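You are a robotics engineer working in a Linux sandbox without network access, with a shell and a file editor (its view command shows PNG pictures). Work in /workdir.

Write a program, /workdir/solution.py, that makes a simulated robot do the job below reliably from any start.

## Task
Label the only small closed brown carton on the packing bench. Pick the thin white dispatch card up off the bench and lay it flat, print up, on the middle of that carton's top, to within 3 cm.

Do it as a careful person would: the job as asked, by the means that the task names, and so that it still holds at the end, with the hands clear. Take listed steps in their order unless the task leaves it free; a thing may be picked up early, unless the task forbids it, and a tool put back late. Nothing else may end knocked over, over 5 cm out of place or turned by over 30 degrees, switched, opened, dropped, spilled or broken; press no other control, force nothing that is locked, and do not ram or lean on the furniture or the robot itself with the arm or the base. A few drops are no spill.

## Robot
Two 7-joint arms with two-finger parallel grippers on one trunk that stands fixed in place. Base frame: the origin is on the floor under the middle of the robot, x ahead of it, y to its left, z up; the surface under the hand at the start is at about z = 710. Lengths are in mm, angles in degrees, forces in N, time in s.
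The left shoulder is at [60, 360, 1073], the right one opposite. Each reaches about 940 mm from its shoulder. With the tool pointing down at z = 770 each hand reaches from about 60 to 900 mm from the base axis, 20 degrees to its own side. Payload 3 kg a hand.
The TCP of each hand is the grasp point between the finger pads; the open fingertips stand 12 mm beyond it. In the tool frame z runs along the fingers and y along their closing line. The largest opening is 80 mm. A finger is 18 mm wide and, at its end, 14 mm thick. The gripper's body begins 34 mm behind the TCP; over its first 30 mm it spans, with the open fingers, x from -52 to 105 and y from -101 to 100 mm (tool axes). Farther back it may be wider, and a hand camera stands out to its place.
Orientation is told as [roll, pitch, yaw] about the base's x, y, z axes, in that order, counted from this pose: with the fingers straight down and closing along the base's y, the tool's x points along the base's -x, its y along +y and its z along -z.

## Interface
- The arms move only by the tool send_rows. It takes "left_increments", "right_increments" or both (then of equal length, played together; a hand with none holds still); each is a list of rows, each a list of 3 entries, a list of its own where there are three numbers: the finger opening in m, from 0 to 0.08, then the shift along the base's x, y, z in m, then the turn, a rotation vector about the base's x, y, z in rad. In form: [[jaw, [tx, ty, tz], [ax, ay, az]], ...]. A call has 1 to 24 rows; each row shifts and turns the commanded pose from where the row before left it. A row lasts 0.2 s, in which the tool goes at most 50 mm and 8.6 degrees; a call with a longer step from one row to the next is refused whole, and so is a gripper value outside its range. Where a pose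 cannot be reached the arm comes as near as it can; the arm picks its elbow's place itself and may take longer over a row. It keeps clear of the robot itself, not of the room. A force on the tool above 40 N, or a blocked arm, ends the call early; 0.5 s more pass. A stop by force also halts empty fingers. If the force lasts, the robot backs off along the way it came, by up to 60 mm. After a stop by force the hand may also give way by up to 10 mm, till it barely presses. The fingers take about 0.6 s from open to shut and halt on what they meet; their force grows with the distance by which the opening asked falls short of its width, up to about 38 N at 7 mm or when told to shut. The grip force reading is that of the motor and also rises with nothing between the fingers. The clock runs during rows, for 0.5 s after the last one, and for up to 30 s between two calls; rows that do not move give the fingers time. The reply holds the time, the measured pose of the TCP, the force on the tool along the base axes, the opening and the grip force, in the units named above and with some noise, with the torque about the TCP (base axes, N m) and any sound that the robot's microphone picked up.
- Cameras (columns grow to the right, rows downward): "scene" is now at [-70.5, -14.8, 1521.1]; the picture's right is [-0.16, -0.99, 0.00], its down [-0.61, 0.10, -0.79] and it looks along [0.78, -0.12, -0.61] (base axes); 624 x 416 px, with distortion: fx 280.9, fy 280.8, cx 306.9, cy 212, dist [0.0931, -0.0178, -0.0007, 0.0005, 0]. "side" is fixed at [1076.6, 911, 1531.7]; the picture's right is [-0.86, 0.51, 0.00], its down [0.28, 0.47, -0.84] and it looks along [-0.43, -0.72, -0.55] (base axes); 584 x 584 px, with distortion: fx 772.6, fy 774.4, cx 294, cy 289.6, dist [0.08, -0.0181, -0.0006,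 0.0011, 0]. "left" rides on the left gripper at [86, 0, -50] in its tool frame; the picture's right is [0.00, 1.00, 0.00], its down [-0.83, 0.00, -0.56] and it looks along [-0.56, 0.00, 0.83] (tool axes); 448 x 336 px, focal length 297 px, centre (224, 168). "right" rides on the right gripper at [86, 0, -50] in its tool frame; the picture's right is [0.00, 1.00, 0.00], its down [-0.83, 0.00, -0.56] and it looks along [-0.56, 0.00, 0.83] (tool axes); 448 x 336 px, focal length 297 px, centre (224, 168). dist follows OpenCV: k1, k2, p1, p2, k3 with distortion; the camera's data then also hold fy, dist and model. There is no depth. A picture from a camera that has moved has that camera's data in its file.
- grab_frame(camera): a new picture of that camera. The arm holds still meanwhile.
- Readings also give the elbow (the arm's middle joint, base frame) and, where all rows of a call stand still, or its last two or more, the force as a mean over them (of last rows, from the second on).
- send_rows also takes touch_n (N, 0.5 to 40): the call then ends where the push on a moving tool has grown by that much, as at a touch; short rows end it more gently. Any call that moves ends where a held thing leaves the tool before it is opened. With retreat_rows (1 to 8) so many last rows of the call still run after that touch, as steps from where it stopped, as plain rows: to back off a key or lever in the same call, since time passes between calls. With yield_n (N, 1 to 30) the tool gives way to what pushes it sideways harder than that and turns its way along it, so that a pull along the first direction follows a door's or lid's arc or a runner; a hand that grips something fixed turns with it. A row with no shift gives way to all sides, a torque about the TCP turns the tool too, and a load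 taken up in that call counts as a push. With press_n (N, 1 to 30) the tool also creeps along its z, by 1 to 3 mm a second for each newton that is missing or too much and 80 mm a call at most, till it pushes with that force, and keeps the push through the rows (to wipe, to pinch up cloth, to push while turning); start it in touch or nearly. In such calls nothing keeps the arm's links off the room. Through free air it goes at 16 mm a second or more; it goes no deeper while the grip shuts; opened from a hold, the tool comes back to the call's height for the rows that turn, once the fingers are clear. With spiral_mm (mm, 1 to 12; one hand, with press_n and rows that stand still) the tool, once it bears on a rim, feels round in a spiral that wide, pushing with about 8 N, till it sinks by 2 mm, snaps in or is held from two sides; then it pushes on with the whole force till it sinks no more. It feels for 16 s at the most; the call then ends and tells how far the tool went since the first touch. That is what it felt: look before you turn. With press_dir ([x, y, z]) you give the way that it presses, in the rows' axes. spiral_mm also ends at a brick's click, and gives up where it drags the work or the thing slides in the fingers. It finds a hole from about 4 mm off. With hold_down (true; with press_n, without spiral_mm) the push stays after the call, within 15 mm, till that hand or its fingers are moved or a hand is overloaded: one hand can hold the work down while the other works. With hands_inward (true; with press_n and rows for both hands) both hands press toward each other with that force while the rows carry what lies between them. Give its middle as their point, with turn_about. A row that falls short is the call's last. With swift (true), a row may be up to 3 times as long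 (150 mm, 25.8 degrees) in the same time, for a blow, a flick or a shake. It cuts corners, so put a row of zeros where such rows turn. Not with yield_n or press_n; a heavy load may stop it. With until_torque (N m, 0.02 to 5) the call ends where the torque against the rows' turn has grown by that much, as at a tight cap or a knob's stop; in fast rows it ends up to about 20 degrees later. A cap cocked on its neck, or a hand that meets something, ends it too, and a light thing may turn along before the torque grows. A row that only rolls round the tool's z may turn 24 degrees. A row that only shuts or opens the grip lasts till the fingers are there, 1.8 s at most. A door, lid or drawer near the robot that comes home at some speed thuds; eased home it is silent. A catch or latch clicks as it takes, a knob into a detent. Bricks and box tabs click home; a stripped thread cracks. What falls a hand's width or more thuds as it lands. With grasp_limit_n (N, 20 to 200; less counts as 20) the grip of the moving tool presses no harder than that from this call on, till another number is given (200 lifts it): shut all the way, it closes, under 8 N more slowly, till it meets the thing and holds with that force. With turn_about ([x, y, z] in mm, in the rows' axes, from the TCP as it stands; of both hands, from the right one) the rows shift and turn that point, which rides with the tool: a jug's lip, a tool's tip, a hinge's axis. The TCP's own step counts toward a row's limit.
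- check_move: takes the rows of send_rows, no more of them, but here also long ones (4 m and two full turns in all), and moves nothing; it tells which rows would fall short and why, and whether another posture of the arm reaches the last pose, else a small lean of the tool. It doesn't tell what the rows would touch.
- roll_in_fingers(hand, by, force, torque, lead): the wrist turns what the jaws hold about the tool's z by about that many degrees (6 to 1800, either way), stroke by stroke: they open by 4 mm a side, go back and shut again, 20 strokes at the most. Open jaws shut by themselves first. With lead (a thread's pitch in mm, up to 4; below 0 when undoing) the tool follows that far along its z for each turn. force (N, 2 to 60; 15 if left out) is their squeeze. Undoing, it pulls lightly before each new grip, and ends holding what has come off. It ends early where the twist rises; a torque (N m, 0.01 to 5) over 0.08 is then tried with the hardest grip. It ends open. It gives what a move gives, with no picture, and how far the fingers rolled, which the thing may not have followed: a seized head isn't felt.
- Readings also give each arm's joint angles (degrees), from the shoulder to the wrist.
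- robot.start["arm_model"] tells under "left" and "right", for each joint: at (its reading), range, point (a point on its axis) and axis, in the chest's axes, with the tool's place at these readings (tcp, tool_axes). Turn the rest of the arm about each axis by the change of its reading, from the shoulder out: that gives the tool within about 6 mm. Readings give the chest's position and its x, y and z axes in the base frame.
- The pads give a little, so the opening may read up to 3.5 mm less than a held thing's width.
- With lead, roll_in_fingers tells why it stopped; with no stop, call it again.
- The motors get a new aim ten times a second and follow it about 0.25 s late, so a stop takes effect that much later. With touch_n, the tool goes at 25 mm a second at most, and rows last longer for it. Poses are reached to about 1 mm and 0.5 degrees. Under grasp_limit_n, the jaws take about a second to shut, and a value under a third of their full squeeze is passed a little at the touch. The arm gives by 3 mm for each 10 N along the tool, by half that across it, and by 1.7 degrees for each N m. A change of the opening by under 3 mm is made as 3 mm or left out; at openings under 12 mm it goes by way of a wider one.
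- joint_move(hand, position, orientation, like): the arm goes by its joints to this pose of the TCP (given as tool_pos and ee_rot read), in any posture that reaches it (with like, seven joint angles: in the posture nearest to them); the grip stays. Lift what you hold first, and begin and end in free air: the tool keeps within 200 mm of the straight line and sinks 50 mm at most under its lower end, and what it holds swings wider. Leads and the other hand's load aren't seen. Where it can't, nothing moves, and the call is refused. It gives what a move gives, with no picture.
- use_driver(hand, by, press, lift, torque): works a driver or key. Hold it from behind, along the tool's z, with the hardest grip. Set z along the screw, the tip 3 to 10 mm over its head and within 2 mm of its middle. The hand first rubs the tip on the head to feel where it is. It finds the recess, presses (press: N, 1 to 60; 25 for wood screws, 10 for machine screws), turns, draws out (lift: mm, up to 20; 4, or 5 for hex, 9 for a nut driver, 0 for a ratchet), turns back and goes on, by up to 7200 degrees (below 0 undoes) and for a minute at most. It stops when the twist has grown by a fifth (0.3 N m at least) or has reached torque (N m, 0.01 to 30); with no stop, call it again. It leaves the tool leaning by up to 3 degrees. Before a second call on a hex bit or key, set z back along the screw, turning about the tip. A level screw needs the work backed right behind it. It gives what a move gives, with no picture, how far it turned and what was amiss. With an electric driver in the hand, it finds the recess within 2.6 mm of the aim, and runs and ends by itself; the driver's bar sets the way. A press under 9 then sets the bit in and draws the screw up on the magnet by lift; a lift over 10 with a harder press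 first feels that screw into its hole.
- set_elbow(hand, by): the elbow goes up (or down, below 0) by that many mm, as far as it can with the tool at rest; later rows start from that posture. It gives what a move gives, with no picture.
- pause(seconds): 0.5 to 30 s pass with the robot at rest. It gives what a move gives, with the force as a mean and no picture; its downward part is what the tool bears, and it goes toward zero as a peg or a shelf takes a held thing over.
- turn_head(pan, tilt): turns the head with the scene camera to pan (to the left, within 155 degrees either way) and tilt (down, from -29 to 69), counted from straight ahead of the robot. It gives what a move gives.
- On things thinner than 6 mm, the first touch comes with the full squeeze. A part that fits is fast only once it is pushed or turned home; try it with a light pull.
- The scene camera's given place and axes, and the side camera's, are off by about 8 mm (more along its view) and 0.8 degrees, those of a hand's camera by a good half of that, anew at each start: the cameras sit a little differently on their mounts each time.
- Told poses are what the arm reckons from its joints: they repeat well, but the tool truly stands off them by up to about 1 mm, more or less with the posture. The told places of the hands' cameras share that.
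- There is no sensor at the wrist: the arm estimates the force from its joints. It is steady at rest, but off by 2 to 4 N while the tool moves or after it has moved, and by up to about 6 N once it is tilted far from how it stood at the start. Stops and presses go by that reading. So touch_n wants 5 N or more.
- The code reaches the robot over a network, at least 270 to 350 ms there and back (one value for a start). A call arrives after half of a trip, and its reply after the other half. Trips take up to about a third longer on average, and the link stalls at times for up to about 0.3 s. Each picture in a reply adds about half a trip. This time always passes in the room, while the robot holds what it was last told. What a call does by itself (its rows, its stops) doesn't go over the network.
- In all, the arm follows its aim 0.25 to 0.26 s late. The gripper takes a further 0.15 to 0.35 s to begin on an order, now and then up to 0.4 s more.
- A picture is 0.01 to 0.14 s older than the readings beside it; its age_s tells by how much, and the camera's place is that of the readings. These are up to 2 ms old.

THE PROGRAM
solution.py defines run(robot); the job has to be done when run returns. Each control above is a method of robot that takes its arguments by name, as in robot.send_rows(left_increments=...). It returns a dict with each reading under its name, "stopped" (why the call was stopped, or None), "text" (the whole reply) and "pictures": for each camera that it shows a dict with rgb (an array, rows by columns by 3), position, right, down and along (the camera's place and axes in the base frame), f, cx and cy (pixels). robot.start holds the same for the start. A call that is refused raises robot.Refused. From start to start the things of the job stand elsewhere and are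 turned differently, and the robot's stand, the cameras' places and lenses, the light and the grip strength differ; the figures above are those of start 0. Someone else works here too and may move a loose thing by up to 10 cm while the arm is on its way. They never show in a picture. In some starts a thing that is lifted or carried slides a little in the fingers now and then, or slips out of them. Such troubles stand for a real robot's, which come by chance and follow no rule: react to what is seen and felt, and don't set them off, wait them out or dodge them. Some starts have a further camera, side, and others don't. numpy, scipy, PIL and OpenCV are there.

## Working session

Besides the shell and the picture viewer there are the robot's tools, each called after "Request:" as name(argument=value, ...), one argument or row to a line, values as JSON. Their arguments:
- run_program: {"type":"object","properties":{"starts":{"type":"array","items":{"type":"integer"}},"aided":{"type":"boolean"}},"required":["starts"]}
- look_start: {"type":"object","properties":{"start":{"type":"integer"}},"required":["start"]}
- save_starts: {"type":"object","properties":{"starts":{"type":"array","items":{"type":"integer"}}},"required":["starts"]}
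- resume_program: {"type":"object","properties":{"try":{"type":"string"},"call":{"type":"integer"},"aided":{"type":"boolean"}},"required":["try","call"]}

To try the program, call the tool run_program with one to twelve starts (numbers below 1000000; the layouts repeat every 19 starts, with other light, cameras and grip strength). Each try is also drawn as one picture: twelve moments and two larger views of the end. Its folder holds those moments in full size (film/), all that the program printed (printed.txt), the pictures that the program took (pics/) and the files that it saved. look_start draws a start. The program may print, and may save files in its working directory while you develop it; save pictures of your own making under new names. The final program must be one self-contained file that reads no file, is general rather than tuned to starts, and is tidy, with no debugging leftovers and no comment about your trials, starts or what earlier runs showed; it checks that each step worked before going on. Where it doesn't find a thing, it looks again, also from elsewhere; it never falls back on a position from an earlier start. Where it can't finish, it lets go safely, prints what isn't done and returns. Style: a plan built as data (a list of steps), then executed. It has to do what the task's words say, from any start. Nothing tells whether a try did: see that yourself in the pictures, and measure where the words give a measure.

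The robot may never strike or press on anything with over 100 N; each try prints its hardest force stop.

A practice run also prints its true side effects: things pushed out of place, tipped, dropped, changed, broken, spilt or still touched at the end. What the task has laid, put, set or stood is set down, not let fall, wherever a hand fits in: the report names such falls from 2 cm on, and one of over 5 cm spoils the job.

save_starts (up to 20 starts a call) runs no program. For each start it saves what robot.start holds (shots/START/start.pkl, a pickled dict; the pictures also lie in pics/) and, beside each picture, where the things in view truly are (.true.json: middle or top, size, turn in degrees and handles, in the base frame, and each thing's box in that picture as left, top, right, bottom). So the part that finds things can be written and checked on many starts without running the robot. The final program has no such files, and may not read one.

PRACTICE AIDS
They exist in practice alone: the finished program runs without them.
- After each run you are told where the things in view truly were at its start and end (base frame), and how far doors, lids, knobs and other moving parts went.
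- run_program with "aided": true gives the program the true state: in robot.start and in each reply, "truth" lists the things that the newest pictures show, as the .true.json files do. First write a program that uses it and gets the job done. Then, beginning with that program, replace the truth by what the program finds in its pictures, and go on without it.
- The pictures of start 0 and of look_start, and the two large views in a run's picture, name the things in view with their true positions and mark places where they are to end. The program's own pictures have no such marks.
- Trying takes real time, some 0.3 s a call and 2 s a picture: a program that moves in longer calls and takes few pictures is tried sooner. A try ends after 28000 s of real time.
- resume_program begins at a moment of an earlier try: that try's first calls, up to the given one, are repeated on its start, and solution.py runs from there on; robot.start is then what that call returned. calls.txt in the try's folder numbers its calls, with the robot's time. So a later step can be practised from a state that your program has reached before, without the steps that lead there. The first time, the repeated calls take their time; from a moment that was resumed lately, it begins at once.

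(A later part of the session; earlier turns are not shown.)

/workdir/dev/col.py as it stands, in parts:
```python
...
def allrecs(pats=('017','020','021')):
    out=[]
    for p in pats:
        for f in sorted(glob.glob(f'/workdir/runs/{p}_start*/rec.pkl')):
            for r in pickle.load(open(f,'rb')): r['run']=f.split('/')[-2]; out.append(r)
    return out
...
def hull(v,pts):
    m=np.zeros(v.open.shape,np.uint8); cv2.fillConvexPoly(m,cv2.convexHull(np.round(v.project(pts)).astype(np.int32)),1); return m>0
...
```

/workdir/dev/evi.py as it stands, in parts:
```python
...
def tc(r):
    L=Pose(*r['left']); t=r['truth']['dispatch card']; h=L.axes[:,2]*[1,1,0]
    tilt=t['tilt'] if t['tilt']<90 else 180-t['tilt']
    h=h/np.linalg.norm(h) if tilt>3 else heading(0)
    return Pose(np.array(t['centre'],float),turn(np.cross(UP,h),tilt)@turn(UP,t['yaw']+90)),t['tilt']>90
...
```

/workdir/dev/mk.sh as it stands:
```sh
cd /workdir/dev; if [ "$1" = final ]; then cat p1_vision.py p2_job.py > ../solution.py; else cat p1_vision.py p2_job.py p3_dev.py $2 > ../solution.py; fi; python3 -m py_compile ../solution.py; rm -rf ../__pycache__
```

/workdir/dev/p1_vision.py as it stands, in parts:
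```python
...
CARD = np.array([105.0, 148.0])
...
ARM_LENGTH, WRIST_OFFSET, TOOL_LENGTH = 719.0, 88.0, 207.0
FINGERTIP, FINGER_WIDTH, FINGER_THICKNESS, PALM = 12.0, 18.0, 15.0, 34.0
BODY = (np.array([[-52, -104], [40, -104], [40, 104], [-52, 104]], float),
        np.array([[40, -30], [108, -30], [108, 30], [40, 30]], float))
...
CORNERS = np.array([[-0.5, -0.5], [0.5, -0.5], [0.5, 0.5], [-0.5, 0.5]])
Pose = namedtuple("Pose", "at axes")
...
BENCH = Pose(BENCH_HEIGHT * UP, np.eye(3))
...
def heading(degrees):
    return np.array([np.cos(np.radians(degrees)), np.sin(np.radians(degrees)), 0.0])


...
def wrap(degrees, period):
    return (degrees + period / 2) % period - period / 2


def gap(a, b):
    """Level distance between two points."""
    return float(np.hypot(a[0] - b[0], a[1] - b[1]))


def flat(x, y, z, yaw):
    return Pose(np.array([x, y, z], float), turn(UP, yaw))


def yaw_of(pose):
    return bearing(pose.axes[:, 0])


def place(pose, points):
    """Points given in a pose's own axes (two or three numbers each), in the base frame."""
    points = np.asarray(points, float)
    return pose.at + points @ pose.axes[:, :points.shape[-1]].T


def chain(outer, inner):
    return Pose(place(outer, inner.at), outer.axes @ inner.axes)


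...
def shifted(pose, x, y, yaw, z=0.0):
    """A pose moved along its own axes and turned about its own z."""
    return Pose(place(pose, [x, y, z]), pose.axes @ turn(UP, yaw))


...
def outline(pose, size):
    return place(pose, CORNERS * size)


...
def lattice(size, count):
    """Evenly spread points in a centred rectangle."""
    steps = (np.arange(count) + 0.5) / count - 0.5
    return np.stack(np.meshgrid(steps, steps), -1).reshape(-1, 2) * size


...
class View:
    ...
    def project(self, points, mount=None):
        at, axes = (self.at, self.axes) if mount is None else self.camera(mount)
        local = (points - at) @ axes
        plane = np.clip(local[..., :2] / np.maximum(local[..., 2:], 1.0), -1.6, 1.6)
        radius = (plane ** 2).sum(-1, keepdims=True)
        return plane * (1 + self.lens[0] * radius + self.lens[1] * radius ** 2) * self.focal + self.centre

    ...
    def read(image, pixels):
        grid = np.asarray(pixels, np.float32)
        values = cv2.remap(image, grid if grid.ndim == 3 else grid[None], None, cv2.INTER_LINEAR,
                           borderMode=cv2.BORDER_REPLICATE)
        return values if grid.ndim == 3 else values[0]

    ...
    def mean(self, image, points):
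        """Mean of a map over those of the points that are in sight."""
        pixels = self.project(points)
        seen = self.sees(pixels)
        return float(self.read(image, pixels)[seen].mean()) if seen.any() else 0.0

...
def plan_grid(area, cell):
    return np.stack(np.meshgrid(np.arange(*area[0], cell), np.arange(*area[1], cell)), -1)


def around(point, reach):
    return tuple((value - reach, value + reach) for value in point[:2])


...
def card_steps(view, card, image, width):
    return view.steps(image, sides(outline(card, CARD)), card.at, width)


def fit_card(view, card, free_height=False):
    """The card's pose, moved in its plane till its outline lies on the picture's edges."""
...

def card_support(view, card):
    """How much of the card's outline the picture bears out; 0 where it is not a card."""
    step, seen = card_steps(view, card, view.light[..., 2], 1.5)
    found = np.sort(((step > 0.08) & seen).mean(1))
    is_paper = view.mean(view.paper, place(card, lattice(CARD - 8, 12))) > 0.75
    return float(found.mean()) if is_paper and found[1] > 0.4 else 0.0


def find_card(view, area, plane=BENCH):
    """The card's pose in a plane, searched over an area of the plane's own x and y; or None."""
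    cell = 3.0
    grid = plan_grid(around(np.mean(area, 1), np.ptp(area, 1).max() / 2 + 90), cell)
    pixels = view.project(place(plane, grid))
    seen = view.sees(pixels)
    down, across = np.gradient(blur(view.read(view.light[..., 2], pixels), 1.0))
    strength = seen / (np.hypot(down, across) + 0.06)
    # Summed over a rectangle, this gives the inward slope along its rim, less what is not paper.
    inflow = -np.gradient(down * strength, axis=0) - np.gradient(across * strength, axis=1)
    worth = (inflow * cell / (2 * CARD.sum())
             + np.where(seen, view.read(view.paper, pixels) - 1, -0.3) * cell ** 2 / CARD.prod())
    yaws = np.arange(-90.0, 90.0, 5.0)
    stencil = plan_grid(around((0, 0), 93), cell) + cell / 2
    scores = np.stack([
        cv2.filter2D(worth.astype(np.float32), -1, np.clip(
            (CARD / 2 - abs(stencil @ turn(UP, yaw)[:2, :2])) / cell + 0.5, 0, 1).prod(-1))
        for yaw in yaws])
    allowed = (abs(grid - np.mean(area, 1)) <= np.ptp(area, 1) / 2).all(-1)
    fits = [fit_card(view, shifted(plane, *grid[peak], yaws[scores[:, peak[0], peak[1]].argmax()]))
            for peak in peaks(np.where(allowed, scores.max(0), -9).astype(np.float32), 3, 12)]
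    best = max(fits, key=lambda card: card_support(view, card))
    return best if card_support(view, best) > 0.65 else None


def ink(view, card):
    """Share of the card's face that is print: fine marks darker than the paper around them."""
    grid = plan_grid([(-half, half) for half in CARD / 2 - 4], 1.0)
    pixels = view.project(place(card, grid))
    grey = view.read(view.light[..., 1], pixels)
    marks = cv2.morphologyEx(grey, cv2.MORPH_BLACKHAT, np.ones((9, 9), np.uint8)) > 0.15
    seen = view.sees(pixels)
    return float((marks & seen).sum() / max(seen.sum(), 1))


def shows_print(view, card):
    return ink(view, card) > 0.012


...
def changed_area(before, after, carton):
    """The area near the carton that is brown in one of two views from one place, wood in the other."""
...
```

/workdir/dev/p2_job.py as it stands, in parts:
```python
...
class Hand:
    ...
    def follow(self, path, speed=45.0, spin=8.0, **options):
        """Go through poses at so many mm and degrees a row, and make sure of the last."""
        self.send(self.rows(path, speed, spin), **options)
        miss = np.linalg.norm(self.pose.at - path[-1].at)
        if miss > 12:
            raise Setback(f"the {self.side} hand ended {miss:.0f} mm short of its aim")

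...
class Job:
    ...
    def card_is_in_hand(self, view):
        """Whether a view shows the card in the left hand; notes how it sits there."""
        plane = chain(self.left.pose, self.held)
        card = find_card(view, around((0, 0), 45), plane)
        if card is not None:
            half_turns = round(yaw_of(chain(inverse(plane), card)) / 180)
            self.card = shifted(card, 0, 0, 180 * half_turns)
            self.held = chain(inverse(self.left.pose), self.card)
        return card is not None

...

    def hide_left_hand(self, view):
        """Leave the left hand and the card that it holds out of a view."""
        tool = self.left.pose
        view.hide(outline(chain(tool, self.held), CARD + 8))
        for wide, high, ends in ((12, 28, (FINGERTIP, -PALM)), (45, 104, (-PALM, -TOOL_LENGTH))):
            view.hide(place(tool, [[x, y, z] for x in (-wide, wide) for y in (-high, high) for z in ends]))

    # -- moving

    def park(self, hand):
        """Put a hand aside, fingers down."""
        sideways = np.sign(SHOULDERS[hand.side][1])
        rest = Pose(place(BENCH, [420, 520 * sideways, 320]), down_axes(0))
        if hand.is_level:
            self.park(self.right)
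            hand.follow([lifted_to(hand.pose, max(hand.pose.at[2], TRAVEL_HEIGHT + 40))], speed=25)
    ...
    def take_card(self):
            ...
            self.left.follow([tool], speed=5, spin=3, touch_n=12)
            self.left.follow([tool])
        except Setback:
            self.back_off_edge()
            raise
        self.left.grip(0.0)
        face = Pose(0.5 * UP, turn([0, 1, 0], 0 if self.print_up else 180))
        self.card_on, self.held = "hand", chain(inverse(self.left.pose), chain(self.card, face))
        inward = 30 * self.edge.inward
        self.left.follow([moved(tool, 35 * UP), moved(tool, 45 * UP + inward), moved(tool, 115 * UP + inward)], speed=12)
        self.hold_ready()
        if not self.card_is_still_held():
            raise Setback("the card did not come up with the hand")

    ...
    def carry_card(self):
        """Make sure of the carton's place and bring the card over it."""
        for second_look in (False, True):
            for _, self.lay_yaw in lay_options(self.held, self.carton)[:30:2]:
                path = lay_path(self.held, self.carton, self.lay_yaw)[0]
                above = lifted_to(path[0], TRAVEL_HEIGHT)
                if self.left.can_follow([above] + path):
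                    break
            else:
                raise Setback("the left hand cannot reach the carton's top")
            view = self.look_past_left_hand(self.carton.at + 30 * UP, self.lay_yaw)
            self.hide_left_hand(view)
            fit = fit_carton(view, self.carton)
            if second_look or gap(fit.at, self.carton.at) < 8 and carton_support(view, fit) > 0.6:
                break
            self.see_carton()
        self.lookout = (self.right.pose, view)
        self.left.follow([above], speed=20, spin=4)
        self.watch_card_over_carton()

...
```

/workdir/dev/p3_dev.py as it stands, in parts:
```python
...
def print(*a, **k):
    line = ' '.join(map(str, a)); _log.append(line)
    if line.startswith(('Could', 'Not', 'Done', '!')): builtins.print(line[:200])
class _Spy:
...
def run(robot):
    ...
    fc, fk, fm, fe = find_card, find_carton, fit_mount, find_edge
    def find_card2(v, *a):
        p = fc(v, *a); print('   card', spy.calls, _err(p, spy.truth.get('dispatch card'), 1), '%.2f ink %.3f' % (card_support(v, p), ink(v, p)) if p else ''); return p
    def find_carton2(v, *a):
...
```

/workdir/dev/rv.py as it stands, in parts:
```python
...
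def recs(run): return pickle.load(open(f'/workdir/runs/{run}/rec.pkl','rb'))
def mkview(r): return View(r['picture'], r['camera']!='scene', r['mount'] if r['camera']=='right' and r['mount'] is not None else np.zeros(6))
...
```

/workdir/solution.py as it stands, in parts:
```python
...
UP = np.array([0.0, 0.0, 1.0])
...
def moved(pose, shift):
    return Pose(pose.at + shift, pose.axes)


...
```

```bash
cd /workdir/dev; python3 - <<'E'
import re
s=open('p1_vision.py').read()
old=s[s.index('def card_support'):s.index('def find_card')]
new='''def card_support(view, card):
    """How much of the card's outline the picture bears out; 0 where it is not a card."""
    step, seen = card_steps(view, card, view.light[..., 2], 1.5)
    found = (step > 0.08) & seen
    is_paper = view.mean(view.paper, place(card, lattice(CARD - 8, 12))) > 0.75
    has_three_sides = (found.mean(1) > 0.3).sum() >= 3
    return float(found.mean() / max(seen.mean(), 0.75)) if is_paper and has_three_sides else 0.0


'''
s=s.replace(old,new)
open('p1_vision.py','w').write(s)
s=open('p2_job.py').read()
old=s[s.index('    def hide_left_hand'):s.index('    # -- moving')]
new='''    def hide_left_hand(self, view):
        """Leave the left hand's fingers, body and camera out of a view."""
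        fingers = CORNERS * [FINGER_WIDTH + 6, 2 * FINGER_THICKNESS + 10]
        for part, ends in ((fingers, (FINGERTIP, -PALM)), (BODY[0], (-PALM, -TOOL_LENGTH)), (BODY[1], (-PALM, -90))):
            view.hide(place(self.left.pose, [[*corner, z] for corner in part for z in ends]))

    def hide_held_card(self, view):
        view.hide(outline(chain(self.left.pose, self.held), CARD + 8))

'''
s=s.replace(old,new)
s=s.replace('''        plane = chain(self.left.pose, self.held)
        card = find_card(view, around((0, 0), 45), plane)''','''        plane = chain(self.left.pose, self.held)
        self.hide_left_hand(view)
        card = find_card(view, around((0, 0), 45), plane)''')
s=s.replace('''            self.hide_left_hand(view)
            fit = fit_carton''','''            self.hide_left_hand(view)
            self.hide_held_card(view)
            fit = fit_carton''')
s=s.replace('''        self.hide_left_hand(view)
        if changed_area(self.lookout[1]''','''        self.hide_held_card(view)
        if changed_area(self.lookout[1]''')
open('p2_job.py','w').write(s)
E
head -20 vv.py
cat > evh.py <<'E'
from evi import *
def hide(v,L):
    fingers = CORNERS * [FINGER_WIDTH + 6, 2 * FINGER_THICKNESS + 10]
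    for part, ends in ((fingers, (FINGERTIP, -PALM)), (BODY[0], (-PALM, -TOOL_LENGTH)), (BODY[1], (-PALM, -90))):
        v.hide(place(L, [[*corner, z] for corner in part for z in ends]))
if __name__=='__main__':
  import sys
  R=allrecs(sys.argv[1:] or ('017','020','021','022')); rng=np.random.default_rng(0); out=[]
  for r in R:
    if r['camera']!='right' or 'dispatch card' not in r['truth']: continue
    v=mkview(r); c,down=tc(r); L=Pose(*r['left'])
    if c.at[2]<810 or np.linalg.norm(c.at-L.at)>120: continue
    if np.linalg.norm(v.project(c.at[None])[0]-v.centre)>170: continue
    hide(v,L)
    plane=shifted(c,*rng.uniform(-15,15,2),rng.uniform(-15,15))
    f=find_card(v,around((0,0),45),plane)
    out.append((0 if f is None else card_support(v,f), 99 if f is None else gap(f.at,c.at), 0 if f is None else wrap(yaw_of(f)-yaw_of(c),180), r, v, f))
  a=np.array([o[:3] for o in out]); print(len(a),'sup',np.percentile(a[:,0],[0,2,5,10,50]).round(2),'err',np.percentile(a[:,1],[50,90,98,100]).round(1),'yaw',np.percentile(abs(a[:,2]),[50,90,100]).round(1))
  lo=sorted(out,key=lambda o:o[0])[:3]+sorted(out,key=lambda o:-o[1])[:3]
  tiles=[]
  for s,e,y,r,v,f in lo:
    print(round(s,2),round(e,1),round(y,1),r['run'],r['call'],r['step'])
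    im=(v.picture['rgb']*(0.55+0.45*v.open[...,None])).astype(np.uint8).copy()
    if f is not None: cv2.polylines(im,[np.round(v.project(outline(f,CARD))).astype(np.int32)],True,(255,0,0),1)
    tiles.append(im)
  cv2.imwrite('/tmp/m.png',np.vstack([np.hstack(tiles[:3]),np.hstack(tiles[3:6])])[...,::-1])
E
python3 evh.py
```

```text
from kin import load,truth
from p1_vision import *
def draw(v,k,img):
    img=img.copy()
    for grp,col in zip(np.split(carton_lines(v,k)[0],[4]),((0,255,0),(0,128,255))):
        for a,b in v.project(grp): cv2.line(img,tuple(np.round(a*16).astype(int)),tuple(np.round(b*16).astype(int)),col,1,cv2.LINE_AA,4)
    return img
g=lambda x:np.repeat(np.clip(x*255,0,255).astype(np.uint8)[...,None],3,2)
if __name__=='__main__':
  tiles=[]
  for s,cam in ((0,'left'),(5,'left'),(15,'left'),(16,'left'),(19,'left'),(24,'left'),(32,'left'),(34,'left'),(35,'left'),(36,'scene')):
    d=load(s);t=truth(s)['small carton'];v=View(d['pictures'][cam],cam!='scene')
    k=fit_carton(v,flat(*t['centre'][:2],801,t['yaw']))
    c=v.project(k.at-45*UP); 
    crop=lambda im:cv2.getRectSubPix(im,(220,220),tuple(map(float,c)))
    print(s,k.at[:2]-t['centre'][:2],wrap(yaw_of(k)-t['yaw'],180),carton_support(v,k))
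    tiles.append(np.hstack([crop(draw(v,k,v.picture['rgb'])),crop(g(v.brown)),crop(g(v.warm))]))
  cv2.imwrite('/tmp/m.png',np.vstack([np.hstack(tiles[i:i+2]) for i in range(0,10,2)])[...,::-1])
116 sup [0.   0.   0.   0.   0.97] err [ 1.8 99.  99.  99. ] yaw [0.3 0.9 1.6]
0 99 0 017_start3 87 carry the card to the carton
0 99 0 017_start3 92 carry the card to the carton
0 99 0 017_start3 105 carry the card to the carton
0 99 0 017_start3 87 carry the card to the carton
0 99 0 017_start3 92 carry the card to the carton
0 99 0 017_start3 105 carry the card to the carton
```

View /tmp/m.png

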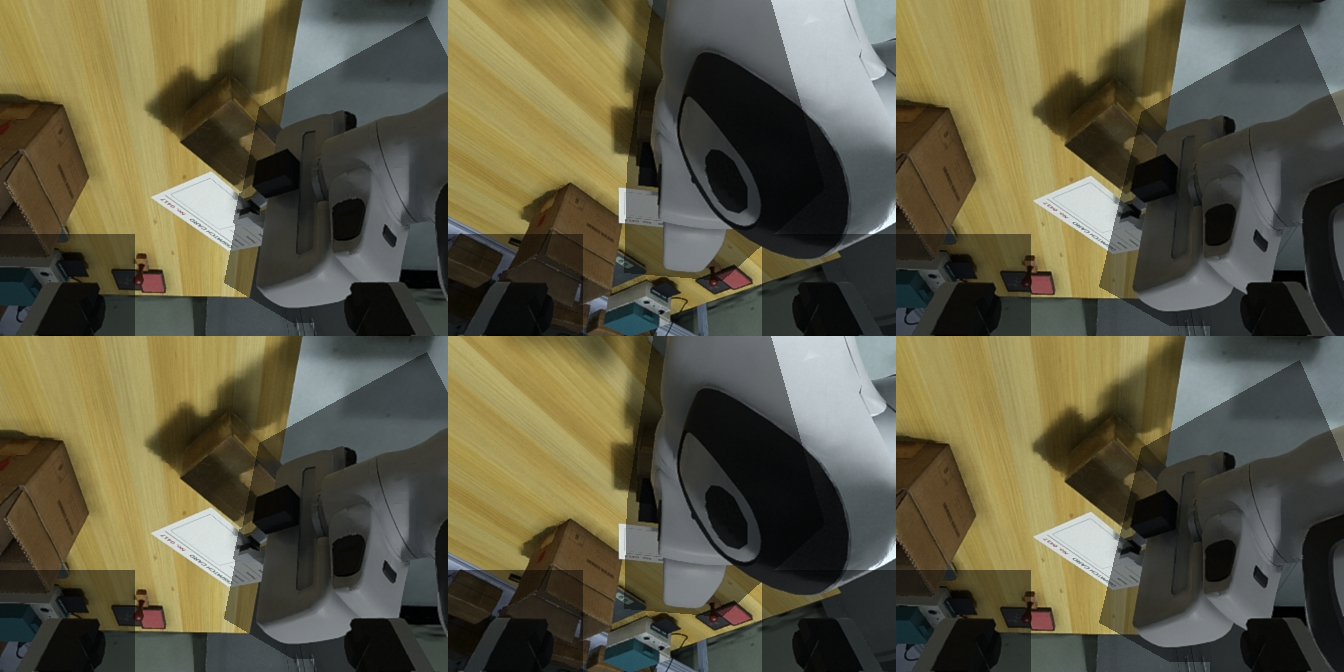

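```bash
cd /workdir/dev; python3 evh.py 020 021 022
```

```text
91 sup [0.   0.   0.   0.   0.98] err [ 1.4 99.  99.  99. ] yaw [0.3 0.8 1.6]
0 99 0 020_start10 66 carry the card to the carton
0 99 0 020_start10 68 lay the card down
0 99 0 020_start14 91 lay the card down
0 99 0 020_start10 66 carry the card to the carton
0 99 0 020_start10 68 lay the card down
0 99 0 020_start14 91 lay the card down
```

View /tmp/m.png

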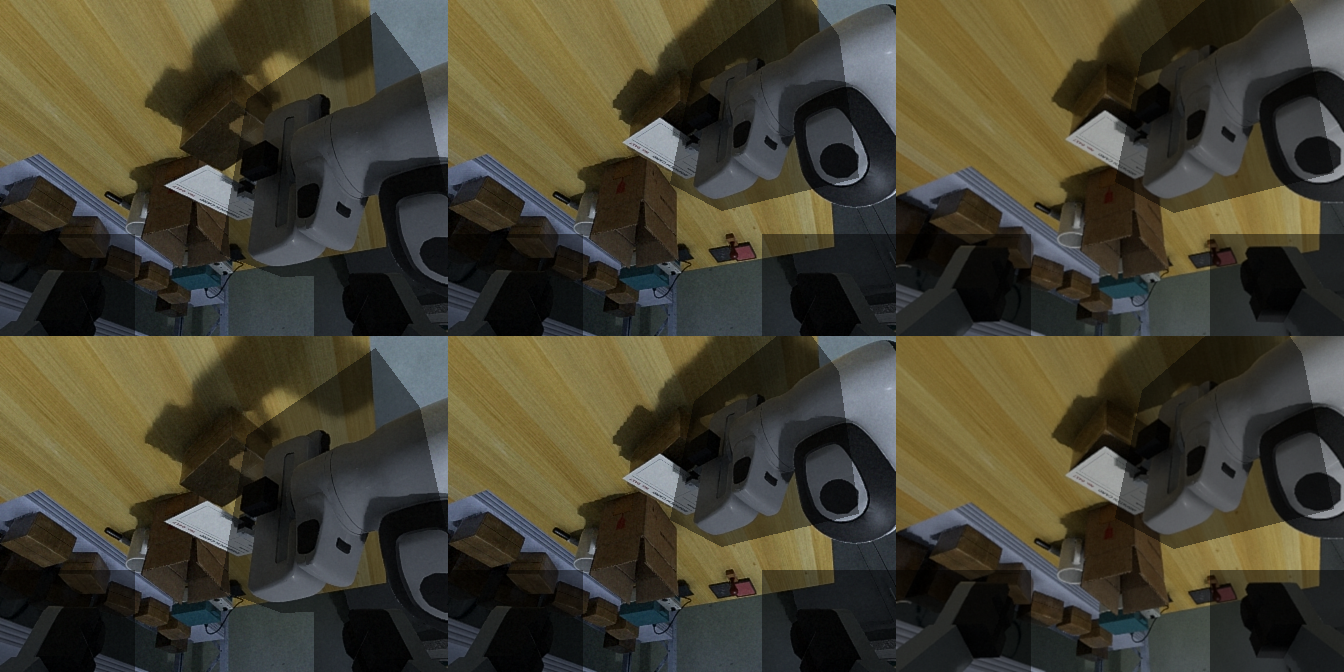

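```bash
cd /workdir/dev; python3 - <<'E'
s=open('evh.py').read()
a=s.index('def hide');b=s.index("if __name__")
s=s[:a]+'''def hide(v,L):
    for (low, high), tall, ends in (((-11, 11), 17, (FINGERTIP, -PALM)), ((-26, 26), 98, (-PALM, -120)), ((-52, 105), 20, (-PALM-4, -75)), ((-45,45),45,(-100,-TOOL_LENGTH))):
        v.hide(place(L, [[x, y, z] for x in (low, high) for y in (-tall, tall) for z in ends]))
'''+s[b:]
open('evh.py','w').write(s)
E
python3 evh.py 020 021 022
```

```text
91 sup [0.   0.7  0.72 0.72 1.  ] err [ 1.4  7.3 19.2 99. ] yaw [0.4 1.  1.7]
0 99 0 020_start10 66 carry the card to the carton
0.69 0.9 0.5 022_start0 103 lay the card down
0.71 10.9 0.2 021_start16 77 carry the card to the carton
0 99 0 020_start10 66 carry the card to the carton
0.76 19.6 1.7 022_start4 65 carry the card to the carton
0.79 19.1 1.6 021_start24 89 carry the card to the carton
```

View /tmp/m.png

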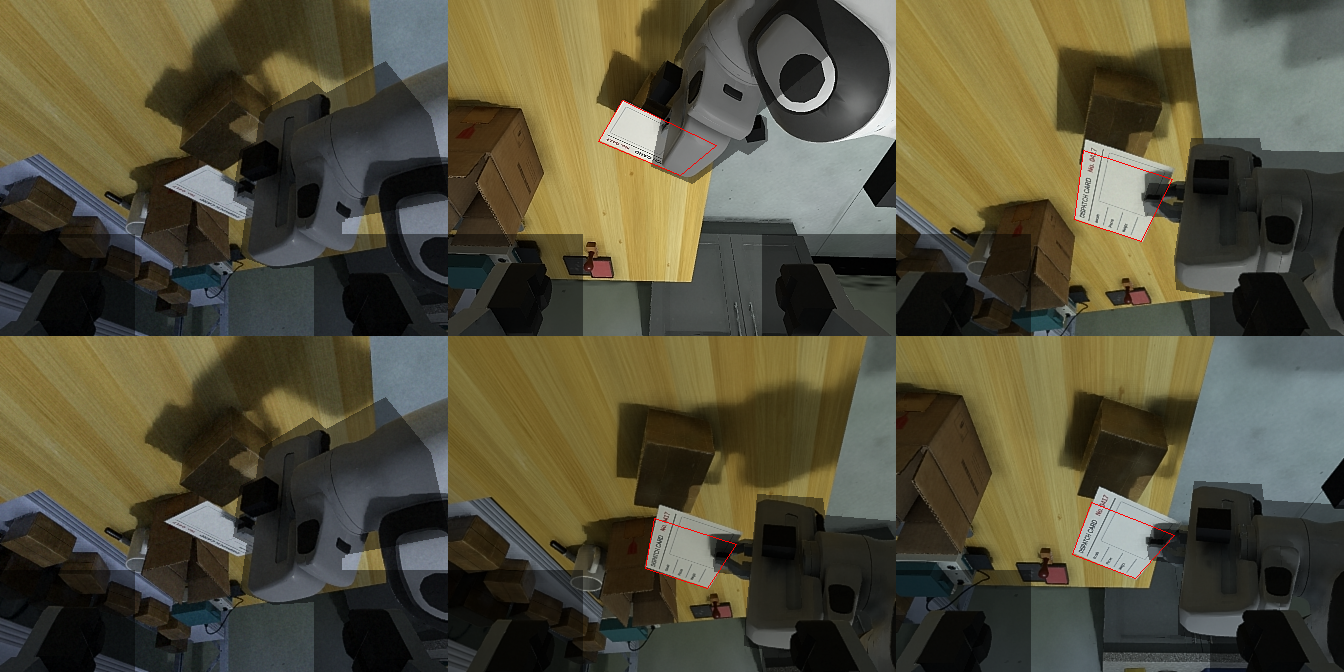

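```bash
cd /workdir/dev; cat > /tmp/a.py <<'E'
import sys; sys.path.insert(0,'/workdir/dev')
from evh import *
tiles=[]
for run,call in (('021_start16',77),('022_start4',65),('021_start24',89),('020_start10',66)):
    r=[x for x in recs(run) if x['call']==call][0]; v=mkview(r); c,_=tc(r); L=Pose(*r['left'])
    print(run,r['truth']['dispatch card'],L.at,L.axes.round(2),v.at)
    im=cv2.resize(v.picture['rgb'],None,fx=3,fy=3,interpolation=cv2.INTER_CUBIC)
    cv2.polylines(im,[np.round((v.project(outline(c,CARD))+.5)*3).astype(np.int32)],True,(255,0,0),1)
    tiles.append(cv2.getRectSubPix(im,(500,450),tuple(map(float,v.project(c.at)*3))))
cv2.imwrite('/tmp/m.png',np.vstack([np.hstack(tiles[:2]),np.hstack(tiles[2:])])[...,::-1])
E
python3 /tmp/a.py; grep -n -A4 "== carry" ../runs/021_start16/log.txt ../runs/021_start24/log.txt; grep -n -A8 "== lay" ../runs/021_start16/log.txt ../runs/021_start24/log.txt
```

```text
021_start16 {'name': 'dispatch card', 'centre': [690.0, 91.0, 924.0], 'size': [148.0, 105.0, 0.0], 'yaw': -118.0, 'tilt': 15, 'foot_top_z': [910.0, 938.0]} [641.6  95.6 935.9] [[ 0.13  0.23  0.96]
 [ 0.99 -0.12 -0.1 ]
 [ 0.09  0.97 -0.24]] [ 605.66906841 -182.88051447 1174.17054169]
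022_start4 {'name': 'dispatch card', 'centre': [782.0, 170.0, 922.0], 'size': [148.0, 105.0, 0.0], 'yaw': -114.0, 'tilt': 15, 'foot_top_z': [908.0, 937.0]} [731.9 173.2 935.2] [[ 0.08  0.24  0.97]
 [ 0.99 -0.11 -0.06]
 [ 0.1   0.97 -0.24]] [ 721.26563169 -173.27017697 1142.54438997]
021_start24 {'name': 'dispatch card', 'centre': [621.0, 361.0, 922.0], 'size': [148.0, 105.0, 0.0], 'yaw': -106.0, 'tilt': 15, 'foot_top_z': [908.0, 936.0]} [571.4 350.2 934.4] [[-0.19  0.25  0.95]
 [ 0.97 -0.07  0.21]
 [ 0.12  0.96 -0.23]] [ 635.50773797   36.70346679 1143.75473611]
020_start10 {'name': 'dispatch card', 'centre': [867.0, 190.0, 922.0], 'size': [148.0, 105.0, 0.0], 'yaw': -65.0, 'tilt': 15, 'foot_top_z': [908.0, 936.0]} [824.8 168.  934.4] [[-0.43  0.23  0.87]
 [ 0.9   0.11  0.42]
 [-0.    0.97 -0.25]] [ 721.87287769 -134.98492006 1173.57141767]
../runs/021_start16/log.txt:27:== carry the card to the carton call 71 t 115.5 cpu 5
../runs/021_start16/log.txt-28-   card 77 true [690.0, 91.0, 924.0] -118.0 tilt 15 err 0.6 -1.0 -0.6 yaw 0.2 0.92 ink 0.097
../runs/021_start16/log.txt-29-   in hand 24.8 0.0 [ 0.1 -0.4  0. ]
../runs/021_start16/log.txt-30-   carton 77 true [692.0, 92.0, 755.0] -30.0 tilt 0 err 2.9 1.0 0.0 yaw 0.3 0.86
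../runs/021_start16/log.txt-31-== lay the card down call 77 t 124.0 cpu 5
--
../runs/021_start24/log.txt:30:== carry the card to the carton call 82 t 127.4 cpu 5
../runs/021_start24/log.txt-31-   card 89 true [621.0, 361.0, 922.0] -106.0 tilt 15 err 0.1 -0.4 -0.2 yaw -0.2 0.92 ink 0.109
../runs/021_start24/log.txt-32-   in hand 30.0 0.0 [-1.5 -0.1  0. ]
../runs/021_start24/log.txt-33-   carton 89 true [623.0, 358.0, 755.0] 163.0 tilt 0 err 3.1 2.7 0.0 yaw 1.5 0.85
../runs/021_start24/log.txt-34-== lay the card down call 89 t 140.1 cpu 6
../runs/021_start16/log.txt:31:== lay the card down call 77 t 124.0 cpu 5
../runs/021_start16/log.txt-32-   card 79 true [692.0, 91.0, 829.0] -118.0 tilt 15 err -0.2 -0.6 -0.0 yaw 0.5 0.96 ink 0.094
../runs/021_start16/log.txt-33-   in hand 25.5 0.0 [0.2 0.  0. ]
../runs/021_start16/log.txt-34-== check the result call 91 t 153.1 cpu 5
../runs/021_start16/log.txt-35-   card 94 true [691.0, 93.0, 801.0] -119.0 tilt 0 err -0.1 -0.7 0.0 yaw 0.5 1.00 ink 0.083
../runs/021_start16/log.txt-36-offset 2.9229556347447168 5.821502512247037 0.7628236204272851
--
../runs/021_start24/log.txt:34:== lay the card down call 89 t 140.1 cpu 6
../runs/021_start24/log.txt-35-   card 91 true [626.0, 362.0, 829.0] -106.0 tilt 15 err 0.3 -0.3 -0.8 yaw -0.1 0.96 ink 0.100
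../runs/021_start24/log.txt-36-   in hand 29.6 0.0 [0.5 0.9 0. ]
../runs/021_start24/log.txt-37-== check the result call 103 t 169.1 cpu 6
../runs/021_start24/log.txt-38-   card 106 true [640.0, 355.0, 801.0] -99.0 tilt 0 err 0.8 0.1 0.0 yaw -0.1 1.00 ink 0.088
../runs/021_start24/log.txt-39-offset 16.20124010857997 14.760466098340336 0.9128409219840419
```

View /tmp/m.png

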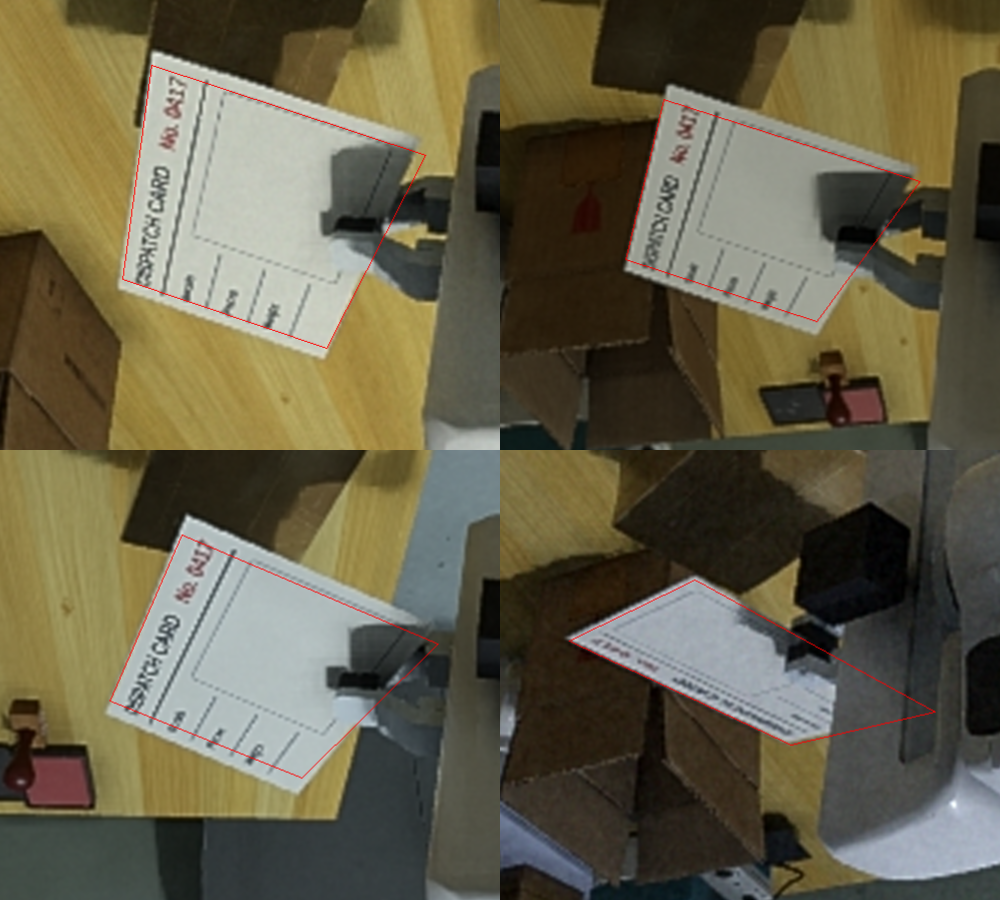

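```bash
cd /workdir/dev; cat > evh.py <<'E'
from evi import *
import p1_vision as P
def hide(v,L):
    for (low, high), tall, ends in (((-11, 11), 17, (FINGERTIP, -PALM)), ((-26, 26), 98, (-PALM, -120)), ((-52, 105), 20, (-PALM-4, -75)), ((-45,45),45,(-100,-TOOL_LENGTH))):
        v.hide(place(L, [[x, y, z] for x in (low, high) for y in (-tall, tall) for z in ends]))
def tch(r):
    L=Pose(*r['left']); t=r['truth']['dispatch card']; n=L.axes[:,1]*np.sign(L.axes[2,1])
    x=heading(t['yaw']+90); x=x-n*(x@n); x/=np.linalg.norm(x)
    return Pose(np.array(t['centre'],float),np.column_stack([x,np.cross(n,x),n]))
if __name__=='__main__':
  import sys
  R=allrecs(sys.argv[1:] or ('020','021','022'))
  for masked in (0,1):
   rng=np.random.default_rng(0); out=[]
   for r in R:
    if r['camera']!='right' or 'dispatch card' not in r['truth']: continue
    L=Pose(*r['left'])
    if abs(L.axes[2,1])<0.5: continue
    v=mkview(r); c=tch(r)
    if c.at[2]<810 or np.linalg.norm(c.at-L.at)>120: continue
    if np.linalg.norm(v.project(c.at[None])[0]-v.centre)>170: continue
    if masked: hide(v,L)
    for k in range(3):
      plane=shifted(c,*rng.uniform(-15,15,2),rng.uniform(-15,15))
      f=find_card(v,around((0,0),45),plane)
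      st,seen=card_steps(v,fit_card(v,c),v.light[...,2],1.5)
      out.append((0 if f is None else card_support(v,f), 99 if f is None else gap(f.at,c.at), 0 if f is None else wrap(yaw_of(f)-yaw_of(c),180), r, v, f,((st>.08)&seen).mean(1).round(2),seen.mean(1).round(2)))
   a=np.array([o[:3] for o in out]); print(masked,len(a),'sup',np.percentile(a[:,0],[0,2,5,10,50]).round(2),'err',np.percentile(a[:,1],[50,90,98,100]).round(1),'yaw',np.percentile(abs(a[:,2]),[50,90,100]).round(1))
   lo=sorted(out,key=lambda o:o[0])[:18:3]+sorted(out,key=lambda o:-o[1]%99 if o[1]<99 else 99)[:3]
   for s,e,y,r,v,f,a,b in lo: print('  ',round(s,2),round(e,1),round(y,1),r['run'],r['call'],r['step'],a,b)
E
python3 evh.py
```

```text
0 273 sup [0.   0.66 0.72 0.76 0.94] err [ 1.2  2.8  3.8 99. ] yaw [0.4 1.  1.9]
   0 99 0 022_start0 89 carry the card to the carton [1.   0.88 0.04 0.62] [1. 1. 1. 1.]
   0 99 0 022_start0 101 carry the card to the carton [1.   0.88 0.04 0.67] [1. 1. 1. 1.]
   0.66 0.3 -0.6 022_start0 77 carry the card to the carton [1.   0.92 0.08 0.62] [1. 1. 1. 1.]
   0.66 0.8 0.2 022_start0 103 lay the card down [1.   1.   0.   0.62] [1. 1. 1. 1.]
   0.72 1.9 -1.1 020_start10 68 lay the card down [1.   1.   0.29 0.62] [1. 1. 1. 1.]
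   0.73 3.0 -1.8 020_start10 66 carry the card to the carton [1.   1.   0.42 0.54] [1. 1. 1. 1.]
   0.91 3.8 0.1 021_start25 86 lay the card down [1.   1.   0.79 0.83] [1. 1. 1. 1.]
   0.79 3.8 -1.8 022_start7 99 carry the card to the carton [1.   1.   0.71 0.46] [1. 1. 1. 1.]
   0.79 3.8 -1.8 022_start7 99 carry the card to the carton [1.   1.   0.71 0.46] [1. 1. 1. 1.]
1 273 sup [0.   0.71 0.72 0.83 1.  ] err [ 1.2  2.4  3.6 99. ] yaw [0.3 1.  1.8]
   0 99 0 020_start10 66 carry the card to the carton [1.   1.   0.17 0.25] [1.   1.   0.17 0.33]
   0.69 0.4 0.1 022_start0 103 lay the card down [1.   0.67 0.   0.42] [1.   0.67 0.   0.42]
   0.72 1.0 -0.6 022_start0 77 carry the card to the carton [1.   0.75 0.   0.42] [1.   0.75 0.   0.42]
   0.72 1.5 -0.8 022_start0 89 carry the card to the carton [1.   0.75 0.   0.42] [1.   0.75 0.   0.42]
   0.72 0.9 -0.0 022_start0 101 carry the card to the carton [1.   0.75 0.   0.42] [1.   0.75 0.   0.42]
   0.79 0.9 -0.3 020_start14 91 lay the card down [1.   1.   0.   0.38] [1.   1.   0.   0.38]
   1.0 3.7 -0.0 021_start25 86 lay the card down [1.   1.   0.67 0.38] [1.   1.   0.67 0.38]
   0.96 3.6 -0.3 020_start12 87 carry the card to the carton [1.   1.   0.79 0.17] [1.   1.   0.79 0.29]
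   1.0 3.6 0.1 021_start25 86 lay the card down [1.   1.   0.67 0.38] [1.   1.   0.67 0.38]
```

```bash
cd /workdir/dev; python3 - <<'E'
s=open('p1_vision.py').read()
old=s[s.index('def card_support'):s.index('def find_card')]
new='''def card_support(view, card):
    """How much of the card's outline the picture bears out; 0 where it is not a card."""
    step, seen = card_steps(view, card, view.light[..., 2], 1.5)
    found = ((step > 0.08) & seen).mean(1)
    is_paper = view.mean(view.paper, place(card, lattice(CARD - 8, 12))) > 0.75
    return float(found.mean()) if is_paper and (found > 0.35).sum() >= 3 else 0.0


'''
s=s.replace(old,new)
s=s.replace('''def find_card(view, area, plane=BENCH):
    """The card's pose in a plane, searched over an area of the plane's own x and y; or None."""''','''def find_card(view, area, plane=BENCH, support=0.65):
    """The card's pose in a plane, searched over an area of the plane's own x and y; or None."""''')
s=s.replace("return best if card_support(view, best) > 0.65 else None","return best if card_support(view, best) > support else None")
open('p1_vision.py','w').write(s)
s=open('p2_job.py').read()
old=s[s.index('    def hide_left_hand'):s.index('    # -- moving')]
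new='''    def hide_left_hand(self, view):
        """Leave the left hand and the card that it holds out of a view."""
        tool = self.left.pose
        view.hide(outline(chain(tool, self.held), CARD + 8))
        for wide, high, ends in ((12, 28, (FINGERTIP, -PALM)), (45, 104, (-PALM, -TOOL_LENGTH))):
            view.hide(place(tool, [[x, y, z] for x in (-wide, wide) for y in (-high, high) for z in ends]))

'''
s=s.replace(old,new)
s=s.replace('''        self.hide_left_hand(view)
        card = find_card(view, around((0, 0), 45), plane)''','''        # The hand may hide the whole of the card's near edge.
        card = find_card(view, around((0, 0), 45), plane, support=0.5)''')
s=s.replace('''            self.hide_held_card(view)
            fit = fit_carton''','''            fit = fit_carton''')
s=s.replace('''        self.hide_held_card(view)
        if changed_area(self.lookout[1]''','''        self.hide_left_hand(view)
        if changed_area(self.lookout[1]''')
open('p2_job.py','w').write(s)
s=open('p3_dev.py').read()
s=s.replace("def find_card2(v, *a):\n        p = fc(v, *a)","def find_card2(v, *a, **k):\n        p = fc(v, *a, **k)")
open('p3_dev.py','w').write(s)
E
grep -n hide_held p2_job.py
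cat > evf.py <<'E'
from evh import *
R=allrecs(('020','021','022')); rng=np.random.default_rng(0); S=[];T=[]
for r in R:
    if r['camera']!='right' or 'dispatch card' not in r['truth']: continue
    L=Pose(*r['left'])
    if abs(L.axes[2,1])<0.5: continue
    v=mkview(r); c=tch(r)
    held=np.linalg.norm(c.at-L.at)<120
    if held and c.at[2]>810:
        if np.linalg.norm(v.project(c.at[None])[0]-v.centre)>170: continue
        f=find_card(v,around((0,0),45),shifted(c,*rng.uniform(-15,15,2),rng.uniform(-15,15)),0.5); T.append(99 if f is None else gap(f.at,c.at))
        # paint the card out with what lies beside it, then search again
        m=hull(v,outline(c,CARD+10)).astype(np.uint8)
        p=dict(r['picture']); p['rgb']=cv2.inpaint(np.ascontiguousarray(p['rgb']),m,3,cv2.INPAINT_TELEA)
        v2=mkview(dict(r,picture=p)); f=find_card(v2,around((0,0),45),c,0.0); S.append((0 if f is None else card_support(v2,f),r['run'],r['call'],'painted'))
    elif not held and L.at[2]>800:
        n=L.axes[:,1]; plane=Pose(place(L,[0,0,48]),np.column_stack([L.axes[:,2],L.axes[:,0],n]))
        f=find_card(v,around((0,0),45),plane,0.0); S.append((0 if f is None else card_support(v,f),r['run'],r['call'],'empty'))
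print(len(T),max(T)); S.sort(reverse=True); print(len(S),sum(s[3]=='empty' for s in S),S[:8])
E
python3 evf.py
```

```text
91 3.84651210556847
101 10 [(0.6250000000000001, '021_start25', 86, 'painted'), (0.6145833333333334, '022_start0', 103, 'painted'), (0.38541666666666663, '022_start16', 90, 'painted'), (0, '022_start7', 109, 'painted'), (0, '022_start7', 103, 'painted'), (0, '022_start7', 99, 'painted'), (0, '022_start7', 93, 'painted'), (0, '022_start6', 146, 'painted')]
```

```bash
cd /workdir/dev; cat > evp.py <<'E'
from evi import *
R=allrecs(('017','020','021','022')); P=[]
for r in R:
    if r['camera']!='right' or 'dispatch card' not in r['truth']: continue
    t=r['truth']['dispatch card']
    if 5<t['tilt']<175 or t['centre'][2]>805: continue
    v=mkview(r); c=flat(*t['centre'],t['yaw']+90); down=t['tilt']>90
    d=np.linalg.norm(v.at-c.at)
    if np.linalg.norm(v.project(c.at[None])[0]-v.centre)>110 or d<250: continue
    if r['step'].startswith('take'): continue
    c=fit_card(v,c); s=card_support(v,c)
    if s<0.8: continue
    grid=plan_grid([(-h,h) for h in CARD/2-4],1.0); px=v.project(place(c,grid)); grey=v.read(v.light[...,1],px)
    F=[]
    for k in (9,15):
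        bh=cv2.morphologyEx(grey,cv2.MORPH_BLACKHAT,np.ones((k,k),np.uint8))
        F+=[(bh>t).mean() for t in(0.08,0.1,0.15)]
    P.append((down,d,*F,r['run'],r['call'],r['step']))
A=np.array([p[:8] for p in P],float); np.set_printoptions(precision=3,suppress=True,linewidth=150)
for lo,hi in ((250,400),(400,470),(470,900)):
    m=(A[:,1]>=lo)&(A[:,1]<hi); u=A[m&(A[:,0]==0)]; d=A[m&(A[:,0]==1)]
    print(lo,hi,'up',len(u),np.percentile(u[:,2:],[0,5,50],axis=0).tolist() and '\n',np.percentile(u[:,2:],[0,5,50],axis=0),'\n down',len(d),d[:,2:].max(0) if len(d) else '')
for p in sorted([p for p in P if not p[0] and not p[10].startswith('gauge')],key=lambda p:p[4])[:8]: print(np.array(p[1:8]),p[8:])
for p in [p for p in P if p[0]]: print('down',np.array(p[1:8]),p[8:])
E
python3 evp.py
```

```text
250 400 up 237 
 [[0.05  0.037 0.018 0.053 0.039 0.019]
 [0.093 0.069 0.034 0.111 0.087 0.051]
 [0.145 0.114 0.073 0.158 0.126 0.083]] 
 down 4 [0. 0. 0. 0. 0. 0.]
400 470 up 6 
 [[0.097 0.069 0.034 0.125 0.095 0.052]
 [0.098 0.069 0.035 0.125 0.095 0.053]
 [0.127 0.101 0.063 0.149 0.118 0.078]] 
 down 1 [0. 0. 0. 0. 0. 0.]
470 900 up 41 
 [[0.026 0.014 0.001 0.05  0.033 0.008]
 [0.039 0.02  0.002 0.065 0.045 0.009]
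 [0.105 0.079 0.041 0.133 0.104 0.061]] 
 down 7 [0.031 0.028 0.02  0.065 0.061 0.051]
[371.345   0.068   0.049   0.026   0.082   0.064   0.036] ('021_start18', 50, "slide the card over the bench's edge")
[372.523   0.086   0.065   0.031   0.111   0.089   0.05 ] ('021_start18', 39, 'find the carton and the card')
[379.043   0.082   0.058   0.032   0.106   0.08    0.052] ('021_start20', 106, 'check the result')
[381.155   0.093   0.071   0.033   0.116   0.096   0.053] ('021_start20', 55, "slide the card over the bench's edge")
[380.036   0.094   0.067   0.033   0.119   0.093   0.053] ('021_start20', 31, 'find the carton and the card')
[434.439   0.097   0.07    0.034   0.125   0.095   0.052] ('020_start8', 39, "slide the card over the bench's edge")
[380.82    0.093   0.068   0.035   0.119   0.091   0.052] ('021_start20', 43, "slide the card over the bench's edge")
[378.978   0.095   0.071   0.035   0.117   0.093   0.053] ('021_start20', 66, "slide the card over the bench's edge")
down [668.918   0.      0.      0.      0.      0.      0.   ] ('022_start1', 97, 'find the carton and the card')
down [667.217   0.031   0.028   0.02    0.065   0.061   0.051] ('022_start1', 100, 'find the carton and the card')
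down [659.158   0.      0.      0.      0.      0.      0.   ] ('022_start1', 103, 'find the carton and the card')
down [458.689   0.      0.      0.      0.      0.      0.   ] ('022_start1', 115, 'find the carton and the card')
down [368.437   0.      0.      0.      0.      0.      0.   ] ('022_start1', 118, 'find the carton and the card')
down [369.433   0.      0.      0.      0.      0.      0.   ] ('022_start1', 129, "slide the card over the bench's edge")
down [475.68   0.     0.     0.     0.     0.     0.  ] ('022_start2', 101, 'lay the card down')
down [599.374   0.007   0.006   0.003   0.013   0.011   0.008] ('022_start6', 85, 'find the carton and the card')
down [596.32    0.013   0.011   0.008   0.024   0.021   0.017] ('022_start6', 88, 'find the carton and the card')
down [600.174   0.007   0.005   0.002   0.014   0.011   0.007] ('022_start6', 91, 'find the carton and the card')
down [366.865   0.      0.      0.      0.      0.      0.   ] ('022_start6', 103, 'find the carton and the card')
down [372.384   0.      0.      0.      0.      0.      0.   ] ('022_start6', 114, "slide the card over the bench's edge")
```

```bash
cd /workdir/dev; sed -i 's/np.ones((9, 9), np.uint8)) > 0.15/np.ones((9, 9), np.uint8)) > 0.1/; s/return ink(view, card) > 0.012/return ink(view, card) > 0.01/' p1_vision.py
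sh mk.sh final; cd ..; wc solution.py; awk 'length>110{print FILENAME": "FNR": "length}' solution.py
python3 - <<'E'
import ast,re,collections
s=open('/workdir/solution.py').read(); t=ast.parse(s)
words=collections.Counter(re.findall(r'[A-Za-z_]\w*',s))
names=set()
for n in ast.walk(t):
    if isinstance(n,(ast.FunctionDef,ast.ClassDef)): names.add(n.name)
    if isinstance(n,ast.Name) and isinstance(n.ctx,ast.Store): names.add(n.id)
    if isinstance(n,ast.Attribute) and isinstance(n.ctx,ast.Store): names.add(n.attr)
    if isinstance(n,ast.arg): names.add(n.arg)
    if isinstance(n,ast.alias): names.add(n.asname or n.name)
print('used once:',[n for n in names if words[n]<2])
for f in ast.walk(t):
    if isinstance(f,ast.FunctionDef):
        st={n.id for n in ast.walk(f) if isinstance(n,ast.Name) and isinstance(n.ctx,ast.Store)}|{a.arg for a in f.args.args}
        ld={n.id for n in ast.walk(f) if isinstance(n,ast.Name) and isinstance(n.ctx,ast.Load)}
        u=st-ld-{'_','self'}
        if u: print(f.name,u)
E
grep -n "truth\|open(\|pickle\|start [0-9]" solution.py
```

```text
 1136  6091 51680 solution.py
solution.py: 407: 112
solution.py: 527: 111
solution.py: 818: 112
solution.py: 955: 114
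solution.py: 1003: 121
solution.py: 1090: 112
solution.py: 1107: 111
used once: []
```

```bash
cd /workdir/dev; python3 - <<'E'
s=open('p2_job.py').read()
old='''        inward = 30 * self.edge.inward
        self.left.follow([moved(tool, 35 * UP), moved(tool, 45 * UP + inward), moved(tool, 115 * UP + inward)], speed=12)
'''
new='''        over_bench = moved(tool, 45 * UP + 30 * self.edge.inward)
        self.left.follow([moved(tool, 35 * UP), over_bench, moved(over_bench, 70 * UP)], speed=12)
'''
assert old in s
open('p2_job.py','w').write(s.replace(old,new))
E
sh mk.sh final; cp ../solution.py final_v1.py
```

```text
(no output)
```

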